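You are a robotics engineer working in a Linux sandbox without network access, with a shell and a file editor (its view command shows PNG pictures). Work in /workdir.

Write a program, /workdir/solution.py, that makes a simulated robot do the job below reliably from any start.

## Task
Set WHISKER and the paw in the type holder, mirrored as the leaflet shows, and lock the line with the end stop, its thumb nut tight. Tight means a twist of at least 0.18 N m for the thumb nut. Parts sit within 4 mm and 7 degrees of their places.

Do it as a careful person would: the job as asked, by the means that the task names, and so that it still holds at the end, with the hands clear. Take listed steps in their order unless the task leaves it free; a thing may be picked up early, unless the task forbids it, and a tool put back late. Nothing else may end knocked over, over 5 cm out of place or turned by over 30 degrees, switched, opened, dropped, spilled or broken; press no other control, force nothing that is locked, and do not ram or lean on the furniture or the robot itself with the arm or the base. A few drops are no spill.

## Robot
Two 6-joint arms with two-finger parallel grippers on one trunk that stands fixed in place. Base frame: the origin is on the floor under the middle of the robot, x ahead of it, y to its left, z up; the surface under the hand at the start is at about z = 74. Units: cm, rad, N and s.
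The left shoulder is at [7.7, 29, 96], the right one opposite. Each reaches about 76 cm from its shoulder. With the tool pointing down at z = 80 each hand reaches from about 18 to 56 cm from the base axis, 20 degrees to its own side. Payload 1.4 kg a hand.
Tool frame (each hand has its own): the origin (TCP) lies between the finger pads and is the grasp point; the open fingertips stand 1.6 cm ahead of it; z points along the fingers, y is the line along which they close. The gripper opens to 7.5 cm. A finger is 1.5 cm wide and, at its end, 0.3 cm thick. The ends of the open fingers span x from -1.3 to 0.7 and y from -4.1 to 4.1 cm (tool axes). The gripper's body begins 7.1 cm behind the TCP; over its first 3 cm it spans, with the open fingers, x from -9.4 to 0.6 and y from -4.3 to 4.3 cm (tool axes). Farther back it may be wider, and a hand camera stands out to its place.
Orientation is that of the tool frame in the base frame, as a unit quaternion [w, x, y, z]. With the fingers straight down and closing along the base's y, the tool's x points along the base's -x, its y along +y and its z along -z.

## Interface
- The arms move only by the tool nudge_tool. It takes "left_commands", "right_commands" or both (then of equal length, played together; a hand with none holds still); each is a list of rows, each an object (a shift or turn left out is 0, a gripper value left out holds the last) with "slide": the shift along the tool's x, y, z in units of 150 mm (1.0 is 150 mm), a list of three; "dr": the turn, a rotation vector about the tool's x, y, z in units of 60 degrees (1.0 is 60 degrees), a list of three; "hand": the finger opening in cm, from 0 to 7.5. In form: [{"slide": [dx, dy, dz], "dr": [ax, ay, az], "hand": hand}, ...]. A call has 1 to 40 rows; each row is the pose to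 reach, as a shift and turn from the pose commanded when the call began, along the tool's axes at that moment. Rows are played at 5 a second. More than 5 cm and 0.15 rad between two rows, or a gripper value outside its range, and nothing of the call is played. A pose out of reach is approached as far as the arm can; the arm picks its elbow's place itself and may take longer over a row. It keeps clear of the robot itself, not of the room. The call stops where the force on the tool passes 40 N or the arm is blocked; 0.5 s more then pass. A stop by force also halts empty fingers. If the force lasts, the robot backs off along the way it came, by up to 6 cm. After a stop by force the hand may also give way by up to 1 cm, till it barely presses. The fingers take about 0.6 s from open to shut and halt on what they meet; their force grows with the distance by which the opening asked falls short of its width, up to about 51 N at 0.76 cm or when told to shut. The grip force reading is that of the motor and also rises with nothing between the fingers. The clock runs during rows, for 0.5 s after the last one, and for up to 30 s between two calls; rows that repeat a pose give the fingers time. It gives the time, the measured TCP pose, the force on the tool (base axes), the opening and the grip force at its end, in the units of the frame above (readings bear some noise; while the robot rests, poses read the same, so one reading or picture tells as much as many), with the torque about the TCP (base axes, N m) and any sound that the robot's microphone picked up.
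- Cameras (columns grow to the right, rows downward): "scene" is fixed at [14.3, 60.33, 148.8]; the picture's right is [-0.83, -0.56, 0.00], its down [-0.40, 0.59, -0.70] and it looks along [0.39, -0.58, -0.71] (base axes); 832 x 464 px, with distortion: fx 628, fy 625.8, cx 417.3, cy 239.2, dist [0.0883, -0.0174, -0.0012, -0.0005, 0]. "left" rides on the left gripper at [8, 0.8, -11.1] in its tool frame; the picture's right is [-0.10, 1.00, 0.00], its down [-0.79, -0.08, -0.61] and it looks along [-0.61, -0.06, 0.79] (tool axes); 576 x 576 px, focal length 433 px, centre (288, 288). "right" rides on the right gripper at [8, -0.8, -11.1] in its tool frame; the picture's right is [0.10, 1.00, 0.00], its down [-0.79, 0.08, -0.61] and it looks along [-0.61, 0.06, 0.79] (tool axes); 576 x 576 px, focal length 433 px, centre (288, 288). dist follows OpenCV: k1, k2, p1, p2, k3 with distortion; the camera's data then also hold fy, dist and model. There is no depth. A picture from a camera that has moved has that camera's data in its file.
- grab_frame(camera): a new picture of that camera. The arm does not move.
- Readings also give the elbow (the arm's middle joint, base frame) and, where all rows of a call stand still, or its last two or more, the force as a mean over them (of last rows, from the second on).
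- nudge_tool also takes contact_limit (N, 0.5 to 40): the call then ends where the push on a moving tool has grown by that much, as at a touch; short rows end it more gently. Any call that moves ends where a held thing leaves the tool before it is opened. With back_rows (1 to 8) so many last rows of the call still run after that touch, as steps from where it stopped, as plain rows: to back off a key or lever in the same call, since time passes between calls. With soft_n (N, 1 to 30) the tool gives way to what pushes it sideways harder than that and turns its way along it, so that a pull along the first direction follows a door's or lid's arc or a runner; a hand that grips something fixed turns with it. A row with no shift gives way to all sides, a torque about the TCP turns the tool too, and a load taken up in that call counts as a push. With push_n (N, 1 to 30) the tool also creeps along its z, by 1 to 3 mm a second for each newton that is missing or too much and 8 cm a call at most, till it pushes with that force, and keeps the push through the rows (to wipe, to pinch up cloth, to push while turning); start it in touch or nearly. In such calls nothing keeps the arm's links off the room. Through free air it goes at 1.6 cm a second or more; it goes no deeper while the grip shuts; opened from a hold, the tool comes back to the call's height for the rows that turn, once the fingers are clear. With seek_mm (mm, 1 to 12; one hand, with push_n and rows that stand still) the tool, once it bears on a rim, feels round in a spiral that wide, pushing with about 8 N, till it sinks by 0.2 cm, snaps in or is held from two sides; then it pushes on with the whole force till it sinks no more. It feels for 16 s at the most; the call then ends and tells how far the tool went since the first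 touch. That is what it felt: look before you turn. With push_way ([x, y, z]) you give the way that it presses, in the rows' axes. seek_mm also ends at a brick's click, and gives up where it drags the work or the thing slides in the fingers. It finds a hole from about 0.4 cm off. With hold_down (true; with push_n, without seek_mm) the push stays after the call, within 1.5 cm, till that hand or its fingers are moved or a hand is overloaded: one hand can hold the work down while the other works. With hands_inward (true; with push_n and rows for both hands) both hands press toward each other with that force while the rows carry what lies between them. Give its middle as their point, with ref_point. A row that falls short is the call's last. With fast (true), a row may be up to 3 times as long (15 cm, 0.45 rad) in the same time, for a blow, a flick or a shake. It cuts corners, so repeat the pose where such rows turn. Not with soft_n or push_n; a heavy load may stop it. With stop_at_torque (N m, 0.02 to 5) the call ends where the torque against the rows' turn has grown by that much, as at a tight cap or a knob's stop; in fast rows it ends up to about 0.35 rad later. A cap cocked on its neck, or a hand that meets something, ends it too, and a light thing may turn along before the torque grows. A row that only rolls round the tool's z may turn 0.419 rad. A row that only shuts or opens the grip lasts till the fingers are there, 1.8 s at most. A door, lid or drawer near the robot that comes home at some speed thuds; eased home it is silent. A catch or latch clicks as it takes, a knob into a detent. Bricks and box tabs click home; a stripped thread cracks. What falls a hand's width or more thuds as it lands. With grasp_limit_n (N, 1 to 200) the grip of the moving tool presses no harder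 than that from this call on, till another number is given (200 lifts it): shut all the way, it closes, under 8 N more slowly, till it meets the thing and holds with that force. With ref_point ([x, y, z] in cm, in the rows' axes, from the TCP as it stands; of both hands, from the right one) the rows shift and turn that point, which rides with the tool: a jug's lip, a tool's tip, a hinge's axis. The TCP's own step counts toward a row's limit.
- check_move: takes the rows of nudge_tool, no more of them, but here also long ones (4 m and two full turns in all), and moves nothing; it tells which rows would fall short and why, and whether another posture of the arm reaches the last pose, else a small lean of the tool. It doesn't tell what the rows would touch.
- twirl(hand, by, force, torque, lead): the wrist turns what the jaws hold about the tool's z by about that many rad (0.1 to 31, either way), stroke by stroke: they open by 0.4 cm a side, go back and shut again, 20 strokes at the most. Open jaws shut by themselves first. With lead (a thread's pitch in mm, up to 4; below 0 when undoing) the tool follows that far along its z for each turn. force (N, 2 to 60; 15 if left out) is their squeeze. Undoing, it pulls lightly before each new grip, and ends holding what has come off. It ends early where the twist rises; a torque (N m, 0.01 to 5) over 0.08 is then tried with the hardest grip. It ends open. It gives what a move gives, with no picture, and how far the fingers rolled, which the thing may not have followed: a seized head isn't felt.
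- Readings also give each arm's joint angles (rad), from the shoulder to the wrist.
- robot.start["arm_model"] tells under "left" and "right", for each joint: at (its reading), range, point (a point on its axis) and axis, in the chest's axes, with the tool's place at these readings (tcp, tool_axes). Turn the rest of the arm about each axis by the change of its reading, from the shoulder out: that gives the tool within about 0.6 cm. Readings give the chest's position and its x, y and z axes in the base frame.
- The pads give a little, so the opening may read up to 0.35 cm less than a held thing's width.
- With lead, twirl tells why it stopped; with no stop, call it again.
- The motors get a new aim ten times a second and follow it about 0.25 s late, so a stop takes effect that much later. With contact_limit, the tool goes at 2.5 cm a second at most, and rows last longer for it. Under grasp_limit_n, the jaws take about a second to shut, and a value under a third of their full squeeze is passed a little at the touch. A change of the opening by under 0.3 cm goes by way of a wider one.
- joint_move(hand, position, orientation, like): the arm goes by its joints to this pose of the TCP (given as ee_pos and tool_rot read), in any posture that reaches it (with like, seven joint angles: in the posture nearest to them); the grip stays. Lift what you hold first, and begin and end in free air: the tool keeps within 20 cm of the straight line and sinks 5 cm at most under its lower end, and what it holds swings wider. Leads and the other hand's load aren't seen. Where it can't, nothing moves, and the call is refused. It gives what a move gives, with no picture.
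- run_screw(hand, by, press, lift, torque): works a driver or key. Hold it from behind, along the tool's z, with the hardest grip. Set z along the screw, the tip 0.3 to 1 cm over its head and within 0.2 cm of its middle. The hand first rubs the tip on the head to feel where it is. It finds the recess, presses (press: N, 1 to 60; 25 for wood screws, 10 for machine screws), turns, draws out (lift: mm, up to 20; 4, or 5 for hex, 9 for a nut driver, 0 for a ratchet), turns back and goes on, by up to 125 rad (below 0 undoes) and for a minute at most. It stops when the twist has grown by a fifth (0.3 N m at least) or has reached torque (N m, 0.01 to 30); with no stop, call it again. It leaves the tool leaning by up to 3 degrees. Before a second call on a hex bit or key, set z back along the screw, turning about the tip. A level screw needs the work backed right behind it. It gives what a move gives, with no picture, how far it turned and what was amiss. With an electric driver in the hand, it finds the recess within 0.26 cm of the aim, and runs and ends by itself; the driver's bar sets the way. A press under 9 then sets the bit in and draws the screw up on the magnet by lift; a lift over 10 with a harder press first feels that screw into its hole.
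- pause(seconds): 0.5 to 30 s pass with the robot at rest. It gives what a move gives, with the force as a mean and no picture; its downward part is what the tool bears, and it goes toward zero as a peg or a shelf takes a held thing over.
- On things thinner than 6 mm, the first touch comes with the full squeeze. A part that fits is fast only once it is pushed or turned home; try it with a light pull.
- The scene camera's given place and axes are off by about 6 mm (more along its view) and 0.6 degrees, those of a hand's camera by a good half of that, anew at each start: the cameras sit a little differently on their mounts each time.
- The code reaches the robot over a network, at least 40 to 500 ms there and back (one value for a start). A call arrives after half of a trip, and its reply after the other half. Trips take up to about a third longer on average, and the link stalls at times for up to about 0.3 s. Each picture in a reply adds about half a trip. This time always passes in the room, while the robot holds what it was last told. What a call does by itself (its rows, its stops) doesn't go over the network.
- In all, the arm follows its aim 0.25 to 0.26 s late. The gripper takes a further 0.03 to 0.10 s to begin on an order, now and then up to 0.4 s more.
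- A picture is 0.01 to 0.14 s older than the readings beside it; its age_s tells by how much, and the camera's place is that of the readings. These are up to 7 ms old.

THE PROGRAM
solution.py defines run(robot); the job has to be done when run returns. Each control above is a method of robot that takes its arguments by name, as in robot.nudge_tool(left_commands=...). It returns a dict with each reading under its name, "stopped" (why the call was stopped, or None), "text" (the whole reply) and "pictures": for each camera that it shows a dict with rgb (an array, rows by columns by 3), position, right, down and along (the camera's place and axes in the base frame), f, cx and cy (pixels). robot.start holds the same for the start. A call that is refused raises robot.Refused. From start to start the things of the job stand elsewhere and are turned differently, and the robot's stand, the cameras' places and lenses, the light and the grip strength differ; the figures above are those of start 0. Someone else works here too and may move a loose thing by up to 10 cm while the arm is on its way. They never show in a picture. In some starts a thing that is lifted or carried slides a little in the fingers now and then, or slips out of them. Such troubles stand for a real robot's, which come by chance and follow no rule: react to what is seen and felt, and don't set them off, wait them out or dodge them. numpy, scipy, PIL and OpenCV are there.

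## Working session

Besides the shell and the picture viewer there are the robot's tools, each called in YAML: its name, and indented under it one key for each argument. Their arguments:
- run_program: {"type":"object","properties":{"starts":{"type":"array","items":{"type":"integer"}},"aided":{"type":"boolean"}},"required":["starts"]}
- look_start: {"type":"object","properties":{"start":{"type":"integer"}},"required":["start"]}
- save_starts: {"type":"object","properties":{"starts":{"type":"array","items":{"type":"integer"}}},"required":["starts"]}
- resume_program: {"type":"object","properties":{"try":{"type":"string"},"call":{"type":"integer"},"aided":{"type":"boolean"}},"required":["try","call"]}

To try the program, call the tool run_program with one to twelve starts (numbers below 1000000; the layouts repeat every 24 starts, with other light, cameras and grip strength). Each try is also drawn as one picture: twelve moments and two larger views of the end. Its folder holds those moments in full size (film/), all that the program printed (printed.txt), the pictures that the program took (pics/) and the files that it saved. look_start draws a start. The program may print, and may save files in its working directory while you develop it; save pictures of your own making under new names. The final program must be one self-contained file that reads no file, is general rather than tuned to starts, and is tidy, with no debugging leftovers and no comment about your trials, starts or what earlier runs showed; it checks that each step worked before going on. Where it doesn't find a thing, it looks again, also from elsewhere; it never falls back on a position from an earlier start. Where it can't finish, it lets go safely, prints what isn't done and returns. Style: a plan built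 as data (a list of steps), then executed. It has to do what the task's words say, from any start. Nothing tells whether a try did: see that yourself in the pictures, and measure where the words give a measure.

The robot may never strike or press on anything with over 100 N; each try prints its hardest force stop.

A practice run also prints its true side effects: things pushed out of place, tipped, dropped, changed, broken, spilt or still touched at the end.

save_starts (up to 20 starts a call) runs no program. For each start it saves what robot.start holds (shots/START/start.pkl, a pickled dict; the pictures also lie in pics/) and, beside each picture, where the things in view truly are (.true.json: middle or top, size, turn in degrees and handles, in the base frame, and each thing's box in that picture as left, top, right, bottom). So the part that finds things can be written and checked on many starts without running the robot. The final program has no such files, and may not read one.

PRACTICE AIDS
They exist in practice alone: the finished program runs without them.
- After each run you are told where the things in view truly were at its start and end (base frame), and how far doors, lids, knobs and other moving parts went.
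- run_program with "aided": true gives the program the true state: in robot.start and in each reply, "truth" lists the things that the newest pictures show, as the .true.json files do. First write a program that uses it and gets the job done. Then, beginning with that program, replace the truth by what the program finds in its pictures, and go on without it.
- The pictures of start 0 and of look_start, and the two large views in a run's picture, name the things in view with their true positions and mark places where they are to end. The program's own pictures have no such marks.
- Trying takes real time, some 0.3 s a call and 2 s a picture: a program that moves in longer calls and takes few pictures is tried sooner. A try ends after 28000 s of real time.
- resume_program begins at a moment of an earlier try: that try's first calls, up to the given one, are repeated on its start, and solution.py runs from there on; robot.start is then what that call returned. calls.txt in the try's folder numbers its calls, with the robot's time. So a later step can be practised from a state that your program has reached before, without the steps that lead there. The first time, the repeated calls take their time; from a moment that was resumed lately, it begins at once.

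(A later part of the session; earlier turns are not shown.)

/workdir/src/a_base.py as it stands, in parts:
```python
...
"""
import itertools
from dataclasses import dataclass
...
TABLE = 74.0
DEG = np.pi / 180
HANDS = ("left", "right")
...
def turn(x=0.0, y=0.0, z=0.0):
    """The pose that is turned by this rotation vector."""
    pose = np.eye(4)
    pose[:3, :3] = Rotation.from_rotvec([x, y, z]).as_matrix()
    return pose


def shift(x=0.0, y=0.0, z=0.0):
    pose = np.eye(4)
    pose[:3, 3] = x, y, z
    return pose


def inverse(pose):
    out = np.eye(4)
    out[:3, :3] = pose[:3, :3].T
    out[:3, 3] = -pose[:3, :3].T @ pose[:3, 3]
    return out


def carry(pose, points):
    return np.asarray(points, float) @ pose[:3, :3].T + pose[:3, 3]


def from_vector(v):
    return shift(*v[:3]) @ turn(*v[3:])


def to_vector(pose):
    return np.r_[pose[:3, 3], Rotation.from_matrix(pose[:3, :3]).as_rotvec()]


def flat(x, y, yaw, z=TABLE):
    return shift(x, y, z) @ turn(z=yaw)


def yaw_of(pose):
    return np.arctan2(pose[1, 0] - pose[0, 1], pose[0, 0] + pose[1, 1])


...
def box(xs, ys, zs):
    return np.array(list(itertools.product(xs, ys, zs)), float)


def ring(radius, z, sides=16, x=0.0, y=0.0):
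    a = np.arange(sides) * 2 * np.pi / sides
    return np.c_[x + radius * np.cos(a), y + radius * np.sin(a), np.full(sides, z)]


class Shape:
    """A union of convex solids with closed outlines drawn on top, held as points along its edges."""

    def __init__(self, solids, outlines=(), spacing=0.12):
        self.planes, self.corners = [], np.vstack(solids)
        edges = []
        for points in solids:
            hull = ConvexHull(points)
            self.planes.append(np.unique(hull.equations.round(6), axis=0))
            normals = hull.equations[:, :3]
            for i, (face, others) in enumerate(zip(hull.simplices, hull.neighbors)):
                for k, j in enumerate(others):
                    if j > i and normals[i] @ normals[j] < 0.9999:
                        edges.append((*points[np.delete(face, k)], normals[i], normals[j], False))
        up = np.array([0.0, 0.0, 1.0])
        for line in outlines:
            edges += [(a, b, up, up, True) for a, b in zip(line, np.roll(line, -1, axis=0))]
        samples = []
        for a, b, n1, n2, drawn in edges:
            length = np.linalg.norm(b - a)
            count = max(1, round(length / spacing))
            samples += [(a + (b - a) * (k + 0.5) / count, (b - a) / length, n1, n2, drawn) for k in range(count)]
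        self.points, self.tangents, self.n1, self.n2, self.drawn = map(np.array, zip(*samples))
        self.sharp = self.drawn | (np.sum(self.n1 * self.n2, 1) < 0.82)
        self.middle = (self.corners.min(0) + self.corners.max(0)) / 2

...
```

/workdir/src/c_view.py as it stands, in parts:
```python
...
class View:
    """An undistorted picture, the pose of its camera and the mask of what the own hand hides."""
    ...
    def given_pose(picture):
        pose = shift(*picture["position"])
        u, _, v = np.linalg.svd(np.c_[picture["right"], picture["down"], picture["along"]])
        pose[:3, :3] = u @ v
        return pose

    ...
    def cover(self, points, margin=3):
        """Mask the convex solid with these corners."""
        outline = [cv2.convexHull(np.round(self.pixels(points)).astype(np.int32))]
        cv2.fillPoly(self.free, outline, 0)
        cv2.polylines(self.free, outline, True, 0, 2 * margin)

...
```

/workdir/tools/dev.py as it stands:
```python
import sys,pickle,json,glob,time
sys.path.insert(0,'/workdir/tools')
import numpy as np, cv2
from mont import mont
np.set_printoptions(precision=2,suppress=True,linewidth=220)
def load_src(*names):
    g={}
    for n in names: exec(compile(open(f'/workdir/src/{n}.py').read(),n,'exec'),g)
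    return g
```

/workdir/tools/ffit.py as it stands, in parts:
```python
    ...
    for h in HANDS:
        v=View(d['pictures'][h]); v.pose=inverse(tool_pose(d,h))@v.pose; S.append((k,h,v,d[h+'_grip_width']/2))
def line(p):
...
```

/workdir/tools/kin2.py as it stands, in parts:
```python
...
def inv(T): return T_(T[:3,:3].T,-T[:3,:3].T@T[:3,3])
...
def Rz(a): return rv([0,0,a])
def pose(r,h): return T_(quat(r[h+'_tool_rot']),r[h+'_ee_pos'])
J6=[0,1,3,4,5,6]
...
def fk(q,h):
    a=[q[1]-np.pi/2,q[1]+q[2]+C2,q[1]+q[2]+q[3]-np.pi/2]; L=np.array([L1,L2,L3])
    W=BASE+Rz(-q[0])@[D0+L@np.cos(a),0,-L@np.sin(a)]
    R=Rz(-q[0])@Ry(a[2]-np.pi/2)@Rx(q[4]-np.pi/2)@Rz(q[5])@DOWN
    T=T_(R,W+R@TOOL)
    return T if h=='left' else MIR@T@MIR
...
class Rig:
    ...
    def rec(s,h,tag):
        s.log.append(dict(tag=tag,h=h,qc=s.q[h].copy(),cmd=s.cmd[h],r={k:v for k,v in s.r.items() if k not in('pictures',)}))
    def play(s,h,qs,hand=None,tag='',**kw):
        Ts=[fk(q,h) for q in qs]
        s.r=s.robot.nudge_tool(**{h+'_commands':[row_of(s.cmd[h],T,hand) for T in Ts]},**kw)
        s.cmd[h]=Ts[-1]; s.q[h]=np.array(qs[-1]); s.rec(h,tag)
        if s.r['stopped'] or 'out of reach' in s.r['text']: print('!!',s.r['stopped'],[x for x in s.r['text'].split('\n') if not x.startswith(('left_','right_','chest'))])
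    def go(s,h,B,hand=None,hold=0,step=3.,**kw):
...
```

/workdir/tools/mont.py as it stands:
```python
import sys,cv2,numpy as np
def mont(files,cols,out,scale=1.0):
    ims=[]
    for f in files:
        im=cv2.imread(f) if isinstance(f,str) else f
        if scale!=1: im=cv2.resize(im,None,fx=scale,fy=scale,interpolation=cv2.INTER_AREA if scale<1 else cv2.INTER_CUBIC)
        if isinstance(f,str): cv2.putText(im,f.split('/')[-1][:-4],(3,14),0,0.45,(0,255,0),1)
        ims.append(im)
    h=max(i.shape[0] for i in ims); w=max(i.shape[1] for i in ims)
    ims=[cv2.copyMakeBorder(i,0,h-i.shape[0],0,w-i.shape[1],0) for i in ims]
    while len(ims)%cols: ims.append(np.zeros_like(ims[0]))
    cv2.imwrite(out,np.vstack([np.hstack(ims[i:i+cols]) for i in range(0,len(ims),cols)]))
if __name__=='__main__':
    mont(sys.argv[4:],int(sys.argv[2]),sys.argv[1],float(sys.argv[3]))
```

```bash
cd /workdir && df -h . /tmp | cat && python3 - <<'E'
import re
s=open('src/a_base.py').read()
s=s.replace('''    """A union of convex solids with closed outlines drawn on top, held as points along its edges."""

    def __init__(self, solids, outlines=(), spacing=0.12):
        self.planes, self.corners = [], np.vstack(solids)
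''','''    """A union of convex solids and drawn lines, held as points along its edges."""

    def __init__(self, solids, lines=(), spacing=0.12):
        self.planes, self.corners = [], np.vstack([*solids, *lines])
''')
s=s.replace('''        up = np.array([0.0, 0.0, 1.0])
        for line in outlines:
            edges += [(a, b, up, up, True) for a, b in zip(line, np.roll(line, -1, axis=0))]
''','''        up = np.array([0.0, 0.0, 1.0])
        for line in lines:
            edges += [(a, b, up, -up, True) for a, b in zip(line, line[1:])]
''')
s=s.replace('''        self.points, self.tangents, self.n1, self.n2, self.drawn = map(np.array, zip(*samples))
        self.sharp = self.drawn | (np.sum(self.n1 * self.n2, 1) < 0.82)
''','''        self.points, self.tangents, self.n1, self.n2 = map(np.array, zip(*samples))
        self.sharp = np.sum(self.n1 * self.n2, 1) < 0.82
''')
s=s.replace("normals[i], normals[j], False))","normals[i], normals[j]))").replace("up, -up, True)","up, -up)").replace("for a, b, n1, n2, drawn in edges","for a, b, n1, n2 in edges").replace("n1, n2, drawn) for k","n1, n2) for k")
s=s.replace('''def yaw_of(pose):''','''def pointing(heading, tilt):
    """The fingers point down, tilted toward the heading; the hand's camera looks toward it, too."""
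    return turn(z=heading) @ turn(y=np.pi - tilt)


def yaw_of(pose):''')
s=s.replace('''def ring(radius, z, sides=16, x=0.0, y=0.0):
    a = np.arange(sides) * 2 * np.pi / sides
    return np.c_[x + radius * np.cos(a), y + radius * np.sin(a), np.full(sides, z)]
''','''def ring(radius, z, x=0.0, sides=16):
    a = np.linspace(0, 2 * np.pi, sides + 1)
    return np.c_[x + radius * np.cos(a), radius * np.sin(a), np.full(sides + 1, z)]
''')
open('src/a_base.py','w').write(s)
E
cat > src/b_things.py <<'E'


# ---------------------------------------------------------------------------------- the things

PLATE, RAIL_TOP, CLOSED_END, STUD_X, STUD_TOP = 1.2, 2.2, 8.29, -7.61, 4.0
DEPTH, FACE, RELIEF = 1.8, 2.1, 2.3
RAIL = np.array([(x, y, z) for x in (-9.7, 9.7)
                 for y, z in ((0.95, PLATE), (1.72, PLATE), (1.72, RAIL_TOP), (1.1, RAIL_TOP), (0.95, 2.0))])
HOLDER = Shape([box((-9.67, 9.67), (-3.4, 3.4), (0, PLATE)), RAIL, RAIL * [1, -1, 1],
                box((CLOSED_END, 9.7), (-0.95, 0.95), (PLATE, 2.16)),
                np.vstack([ring(r, z, STUD_X, 12) for r, z in ((0.3, PLATE), (0.3, 3.93), (0.23, STUD_TOP))])],
               spacing=0.25)

# Each type's width and the strokes of its mirrored face; a stroke of one point carries its radius.
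H = 0.595
FACES = {
    "W": (2.2, [[(-0.83, H), (-0.42, -H), (0, 0.34), (0.42, -H), (0.83, H)]]),
    "H": (1.7, [[(-0.58, H), (-0.58, -H)], [(0.58, H), (0.58, -H)], [(-0.58, 0), (0.58, 0)]]),
    "I": (1.1, [[(-0.27, H), (0.27, H)], [(-0.27, -H), (0.27, -H)], [(0, H), (0, -H)]]),
    "S": (1.4, [[(-0.43, 0.39), (-0.23, H), (0.23, H), (0.43, 0.39), (0.43, 0.21), (0.23, 0.03),
                 (-0.23, -0.03), (-0.43, -0.21), (-0.43, -0.39), (-0.23, -H), (0.23, -H), (0.43, -0.39)]]),
    "K": (1.6, [[(0.53, H), (0.53, -H)], [(0.53, -0.15), (-0.49, H)], [(0.16, 0.11), (-0.53, -H)]]),
    "E": (1.3, [[(-0.38, H), (0.38, H), (0.38, -H), (-0.38, -H)], [(0.38, 0), (-0.23, 0)]]),
    "R": (1.5, [[(0.48, -H), (0.48, H), (-0.21, H), (-0.43, 0.43), (-0.43, 0.17), (-0.21, 0), (0.48, 0)],
                [(0, 0), (-0.48, -H)]]),
    "paw": (2.0, [(0, -0.32, 0.46), (0.255, 0.56, 0.23), (-0.255, 0.56, 0.23), (0.675, 0.17, 0.23),
                  (-0.675, 0.17, 0.23)]),
}


@dataclass(eq=False)
class Part:
    """A loose part. size is that of its body, place its pose in the holder, and alike the number of
    turns about z in which it looks the same (0: any). pose is where it was last seen."""
    name: str
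    size: np.ndarray
    shape: Shape
    place: np.ndarray
    alike: int = 1
    glyph: np.ndarray = None
    pose: np.ndarray = None


def glyph_picture(strokes):
    """The face's relief on a grid of 0.01 cm whose middle is at 200, 200."""
    picture = np.zeros((401, 401), np.uint8)
    for stroke in strokes:
        if isinstance(stroke, tuple):
            x, y, radius = (round(100 * v) for v in stroke)
            cv2.circle(picture, (200 + x, 200 + y), radius, 1, -1)
        else:
            cv2.polylines(picture, [np.rint(200 + 100 * np.array(stroke)).astype(np.int32)], False, 1, 28)
    return picture


def make_parts():
    parts, end = {}, CLOSED_END
    for name, (width, strokes) in FACES.items():
        glyph = glyph_picture(strokes)
        lines = []
        for contour in cv2.findContours(glyph, cv2.RETR_LIST, cv2.CHAIN_APPROX_NONE)[0]:
            line = (cv2.approxPolyDP(contour, 1.5, True)[:, 0] - 200) / 100
            lines.append(np.c_[np.vstack([line, line[0]]), np.full(len(line) + 1, RELIEF)])
        shape = Shape([box((-width / 2, width / 2), (-DEPTH / 2, DEPTH / 2), (0, FACE))], lines)
        parts[name] = Part(name, np.array([width, DEPTH, FACE]), shape, shift(end - width / 2, 0, PLATE),
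                           2 if name in "HIS" else 1, glyph)
        end -= width
    stop = Shape([box((-2.1, 2.1), (-DEPTH / 2, DEPTH / 2), (0, 1.4))], [ring(0.42, 1.4, -0.8)])
    parts["end stop"] = Part("end stop", np.array([4.2, DEPTH, 1.4]), stop, shift(STUD_X + 0.8, 0, PLATE))
    nut = Shape([np.vstack([ring(1.34, 0, sides=32), ring(1.34, 1.6, sides=32)])], [ring(0.32, 1.6)])
    parts["thumb nut"] = Part("thumb nut", np.array([2.7, 2.7, 1.6]), nut, shift(STUD_X, 0, PLATE + 1.4), 0)
    return parts
E
cat > src/d_arm.py <<'E'


# ---------------------------------------------------------------------------------- the arms

SHOULDER = np.array([6.0, 30.0, 96.0])
LINKS = np.array([26.4, 25.225, 7.4])
SHOULDER_OFFSET, ELBOW_BEND = 2.0, -1.811
WRIST_TO_TCP = np.array([4.4, 0.0, 16.63])
LOWEST = np.array([-2.58, -1.535, 0.45, -1.535, 0.035, -2.059])
HIGHEST = np.array([3.01, 2.059, 3.054, 1.535, 3.106, 2.059])
FRICTION = np.array([0.008, 0.029, -0.020, 0.017, 0.014, 0.013])
MIRROR = np.diag([1.0, -1.0, 1.0, 1.0])
OPEN, TIP = 7.5, 1.55

# One finger in the tool's axes, with its pad at y = 0: the outline that the camera sees, and its bulk.
FINGER_LINE = np.array([(-3.83, 0, -3.0), (-1.49, 0, 0.54), (-0.48, 0, TIP), (0.6, 0, TIP), (0.6, 0.26, TIP),
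                        (0.62, 0.73, -1.17), (0.65, 1.88, -4.0)])
FINGER_BULK = [np.vstack([FINGER_LINE[1:6], (-0.48, 0.26, TIP), (-2.62, 0, -1.17), (-2.62, 0.73, -1.17)]),
               np.vstack([box((-2.62, 0.62), (0, 0.73), (-1.17,)), box((-5.8, 0.7), (0, 2.8), (-6.0,))])]


def both_fingers(points, opening):
    return [(points + [0, opening / 2, 0]) * [1, side, 1] for side in (1, -1)]


def link_angles(q):
    return np.cumsum(q[1:4]) + [-np.pi / 2, ELBOW_BEND, -np.pi / 2]


def forward(hand, q):
    """The tool's pose at these six joint angles."""
    a = link_angles(q)
    wrist = shift(SHOULDER_OFFSET + LINKS @ np.cos(a), 0, -LINKS @ np.sin(a))
    pose = (shift(*SHOULDER) @ turn(z=-q[0]) @ wrist @ turn(y=a[2] - np.pi / 2) @ turn(x=q[4] - np.pi / 2)
            @ pointing(q[5], 0) @ shift(*WRIST_TO_TCP))
    return pose if hand == "left" else MIRROR @ pose @ MIRROR


def backward(hand, pose):
    """The joint angles for this pose of the tool, or None if it is too far."""
    if hand == "right":
        pose = MIRROR @ pose @ MIRROR
    wrist = carry(pose, -WRIST_TO_TCP) - SHOULDER
    q0 = -np.arctan2(wrist[1], wrist[0])
    r = (turn(z=q0) @ pose)[:3, :3] * [-1, 1, -1]
    pitch, roll, spin = np.arctan2(r[0, 2], r[2, 2]), -np.arcsin(r[1, 2]), np.arctan2(r[1, 0], r[1, 1])
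    u = np.hypot(*wrist[:2]) - SHOULDER_OFFSET + LINKS[2] * np.sin(pitch)
    v = -wrist[2] - LINKS[2] * np.cos(pitch)
    cosine = (u * u + v * v - LINKS[0] ** 2 - LINKS[1] ** 2) / (2 * LINKS[0] * LINKS[1])
    if abs(cosine) > 1:
        return None
    bend = np.arccos(cosine)
    q1 = np.arctan2(v, u) - np.arctan2(LINKS[1] * np.sin(bend), LINKS[0] + LINKS[1] * cosine) + np.pi / 2
    q2 = bend - ELBOW_BEND - np.pi / 2
    return np.array([q0, q1, q2, pitch + np.pi - q1 - q2, roll + np.pi / 2, spin])


def read_pose(reading, hand):
    w, x, y, z = reading[hand + "_tool_rot"]
    return shift(*reading[hand + "_ee_pos"]) @ turn(*Rotation.from_quat([x, y, z, w]).as_rotvec())


class Calibration:
    """A Kalman filter over how each arm is off its readings (joint offsets, sag and the seat of the
    tool) and where the holder lies, which serves as the landmark."""
    ARM_DOUBT = np.r_[np.array([1, 2.5, 2, 2, 1.5, 2]) * DEG, np.full(3, DEG), np.full(3, 0.2), np.full(3, 0.5 * DEG)]

    def __init__(self):
        self.state = np.zeros(33)
        self.cov = np.diag(np.r_[self.ARM_DOUBT, self.ARM_DOUBT, 10, 10, 1] ** 2)
        for hand in HANDS:
            q = backward("left", shift(40, 18, 84) @ pointing(0, 0))
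            self.update(lambda state: (self.tool(hand, q, state) - forward(hand, q))[:3, 3], np.full(3, 0.6))

    def tool(self, hand, q, state=None):
        """Where the tool truly is at these readings."""
        flaws = (self.state if state is None else state)[15 * HANDS.index(hand):][:15]
        load = np.cumsum((np.cos(link_angles(q)) * [0.8, 0.55, 0.12])[::-1])[::-1]
        return forward(hand, q + flaws[:6] + np.r_[0, load * flaws[6:9], 0, 0]) @ from_vector(flaws[9:])

    @property
    def holder(self):
        return flat(*self.state[30:])

    def loosen_holder(self, cm, rad, pose=None):
        self.cov[30:, 30:] += np.diag([cm, cm, rad]) ** 2
        if pose is not None:
            self.state[30:] = *pose[:2, 3], yaw_of(pose)

    def update(self, residual, doubt):
        """Move the state so that this function of it comes near zero."""
        state = self.state
        for _ in range(2):
            now = residual(state)
            slope = np.array([residual(state + 1e-4 * step) - now for step in np.eye(len(state))]).T / 1e-4
            gain = self.cov @ slope.T @ np.linalg.inv(slope @ self.cov @ slope.T + np.diag(doubt ** 2))
            state = self.state - gain @ (now + slope @ (self.state - state))
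        self.state, self.cov = state, self.cov - gain @ slope @ self.cov


class Arm:
    """One arm with its hand and camera. Poses are true ones, as far as the calibration knows."""

    def __init__(self, robot, hand, calibration):
        self.robot, self.hand, self.calibration = robot, hand, calibration
        self.side = 1 if hand == "left" else -1
        self.shoulder = SHOULDER * [1, self.side, 1]
        self.take(robot.start)
        self.aim = self.joints
        self.droop = np.zeros(6)
        self.mount = inverse(read_pose(robot.start, hand)) @ View.given_pose(robot.start["pictures"][hand])
        self.eye = self.mount

    def take(self, reading):
        self.reading = reading
        self.joints = backward(self.hand, read_pose(reading, self.hand))
        self.opening = reading[self.hand + "_grip_width"]

    @property
    def pose(self):
        return self.calibration.tool(self.hand, self.joints)

    def solve(self, pose, margin=0.08):
        """The readings at which the tool has this pose, or None if the arm can't take it."""
        nominal = pose
        for _ in range(3):
            q = backward(self.hand, nominal)
            if q is None:
                return None
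            nominal = nominal @ inverse(self.calibration.tool(self.hand, q)) @ pose
        return q if np.all((q > LOWEST + margin) & (q < HIGHEST - margin)) else None

    def play(self, path, opening=None, **options):
        """Command these joint angles one after the other. False if the arm was stopped."""
        rows = []
        for q in path:
            last = rows[-1] if rows else self.aim
            step = to_vector(inverse(forward(self.hand, last)) @ forward(self.hand, q))
            count = int(max(np.linalg.norm(step[:3]) / 4.5, np.linalg.norm(step[3:]) / 0.135)) + 1
            rows += list(np.linspace(last, q, count + 1)[1:])
        for first in range(0, len(rows), 40):
            back, commands = inverse(forward(self.hand, self.aim)), []
            for q in rows[first:first + 40]:
                step = to_vector(back @ forward(self.hand, q))
                commands.append({"slide": list(step[:3] / 15), "dr": list(step[3:] / (60 * DEG))})
                if opening is not None:
                    commands[-1]["hand"] = float(np.clip(opening, 0, OPEN))
            self.take(self.robot.nudge_tool(**{self.hand + "_commands": commands}, **options))
            self.aim = q
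            if self.reading["stopped"] or "out of reach" in self.reading["text"]:
                self.aim = self.joints
                return False
        return True

    def swing(self, q, opening=None):
        """Go to these readings by the joints, at an easy pace."""
        reach = np.linalg.norm((forward(self.hand, q) - forward(self.hand, self.aim))[:3, 3])
        count = int(max(reach / 3, np.abs(q - self.aim).max() / 0.1)) + 1
        return self.play(np.linspace(self.aim, q + self.droop, count + 1)[1:], opening)

    def grip(self, opening, force=200):
        return self.play([self.aim], opening, grasp_limit_n=force)

    def look(self):
        picture = self.robot.grab_frame(camera=self.hand)["pictures"][self.hand]
        view = View(picture)
        view.arm, view.joints = self, backward(self.hand, view.pose @ inverse(self.mount))
        view.pose = self.eye
        for bulk in FINGER_BULK:
            for finger in both_fingers(bulk, self.opening):
                view.cover(finger, 14 if self.eye is self.mount else 3)
        view.cover(box((-9.4, 0.7), (-8, 8), (-9, -6.1)), 8)
        self.aim_view(view)
        return view

    def aim_view(self, view):
        view.pose = self.calibration.tool(self.hand, view.joints) @ self.eye

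    def find_fingers(self, views):
        """Learn how the camera sits from where the open fingers show in its pictures."""
        fingers, offsets = Shape([], both_fingers(FINGER_LINE, self.opening)), []
        for view in views:
            bare = copy.copy(view)
            bare.pose, bare.free = self.mount, np.ones_like(view.free)
            fit = bare.fit(fingers, np.eye(4), [0.3, 0.3, 0.3, 1e-4, 1e-4, 1e-4], reach=26)
            offsets.append(bare.fit(fingers, fit.pose, [0.1, 0.1, 0.2, 1e-4, 1e-4, 1e-4], reach=4).pose[:3, 3])
        self.eye = shift(*-np.median(offsets, axis=0)) @ self.mount
        return offsets
E
sed -i 's/^import itertools/import copy\nimport itertools/' src/a_base.py
cat > src/z_dev.py <<'E'


import pickle as _pickle, traceback as _tb
class _Rec:
    def __init__(s, robot):
        s._r = robot; s.start = robot.start; s.Refused = robot.Refused; s.log = [('start', {}, s._slim(robot.start))]
    @staticmethod
    def _slim(r):
        r = dict(r)
        if 'pictures' in r: r['pictures'] = {c: {k: v for k, v in p.items() if k != 'rgb'} for c, p in r['pictures'].items()}
        return r
    def __getattr__(s, name):
        def f(**kw):
            try: r = getattr(s._r, name)(**kw)
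            except s.Refused as e:
                s.log.append((name, kw, {'refused': str(e)})); raise
            s.log.append((name, kw, s._slim(r)))
            if r.get('stopped') or 'out of reach' in r.get('text', ''):
                print('   !!', len(s.log) - 1, r.get('stopped'), [x for x in r['text'].split('\n') if not x.startswith(('left_', 'right_', 'chest', 't:'))])
            return r
        return f
_run = run
def run(robot):
    global _rec
    _rec = _Rec(robot)
    np.set_printoptions(precision=2, suppress=True, linewidth=200)
    try: _run(_rec)
    except Exception: print(_tb.format_exc()[-1500:])
    finally: _pickle.dump(_rec.log, open('log.pkl', 'wb'))
E
cat > tools/build.py <<'E'
import sys,glob
# usage: build.py final | build.py dev [extra files]
mode=sys.argv[1]; files=sorted(f for f in glob.glob('/workdir/src/[a-y]_*.py'))
if mode!='final': files+=sys.argv[2:]+['/workdir/src/z_dev.py']
s=''.join(open(f).read() for f in files); compile(s,'solution','exec'); open('/workdir/solution.py','w').write(s); print(len(s.split('\n')),'lines')
E
mkdir -p exp; cat > exp/survey.py <<'E'

def gaze(arm, point, distance, headings, tilts=(0,15,30,40)):
    ray=np.array([0,-158/433,1.0]); ray/=np.linalg.norm(ray); spot=carry(arm.eye,ray*distance)
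    for tilt in tilts:
        for h in headings:
            pose=shift(*point)@pointing(h,tilt*DEG)@shift(*-spot); q=arm.solve(pose,0.15)
            if q is not None and pose[2,3]>TABLE+7: return q
def run(robot):
    cal=Calibration(); arms=[Arm(robot,h,cal) for h in HANDS]
    park=lambda a:a.swing(a.solve(shift(22,a.side*40,98)@pointing(a.side*0.5,0)))
    T={t['name']:t for t in robot.start['truth']}
    park(arms[1])
    for a,y in zip(arms,(28,-6)):
        V=[]
        for x in (32,48,63):
            a.swing(gaze(a,(x,y,TABLE),36,[0])); V.append(a.look())
        print(np.array(a.find_fingers(V)).ravel())
        if 'type holder' in T:
            c=np.array(T['type holder']['centre']); c[2]=TABLE+1.5; d=c-a.shoulder; az=np.arctan2(d[1],d[0])
            for dh,dist in ((-70,24),(-25,30),(25,22),(70,26)):
                q=gaze(a,c,dist,[az+dh*DEG*k for k in(1,0.7,0.4)])
                if q is not None: a.swing(q); a.look()
        park(a)
E
python3 tools/build.py dev exp/survey.py && python3 - <<'E'
import sys; sys.path.insert(0,'/workdir/tools')
from dev import *
import kin2
g={}; exec(open('/workdir/solution.py').read(),g); globals().update(g)
rng=np.random.default_rng(0)
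for h in HANDS:
    q=np.array([.3,.8,1.4,.6,1.4,.9])+rng.normal(0,.2,6); print(np.abs(forward(h,q)-kin2.fk(q,h)).max(),np.abs(backward(h,forward(h,q))-q).max())
class R: start=pickle.load(open('/workdir/shots/0/start.pkl','rb'))
t=time.time(); cal=Calibration(); print(time.time()-t); P=make_parts()
for h,y in zip(HANDS,(28,-6)):
    a=Arm(R,h,cal); t=time.time(); print(a.solve(shift(22,a.side*40,98)@pointing(a.side*0.5,0)),time.time()-t)
    for x in(32,48,63): q=gaze(a,(x,y,TABLE),36,[0]); print(q,forward(h,q)[:3,3])
E
```

```text
Filesystem      Size  Used Avail Use% Mounted on
/dev/vda        252G  1.8G   80G   3% /
/dev/vda        252G  1.8G   80G   3% /
598 lines
7.105427357601002e-15 4.440892098500626e-16
1.1102230246251565e-16 4.440892098500626e-16
0.022005558013916016
[-0.55 -0.15  1.96  1.33  1.57 -0.05] 0.00049591064453125
[0.06 0.01 1.84 1.28 1.57 0.06] [29.13 28.38 97.16]
[0.05 0.16 1.74 0.99 1.58 0.05] [39.23 28.38 95.63]
[0.03 0.86 0.68 1.34 1.58 0.03] [54.23 28.38 95.63]
[-0.55 -0.15  1.96  1.33  1.57 -0.05] 0.00038695335388183594
[0.71 0.35 1.44 1.35 1.57 0.71] [29.09 -6.25 97.28]
[0.62 0.47 1.32 1.14 1.72 0.61] [39.17 -6.25 95.74]
[0.55 0.59 1.3  0.8  1.84 0.49] [48.84 -6.25 92.71]
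```

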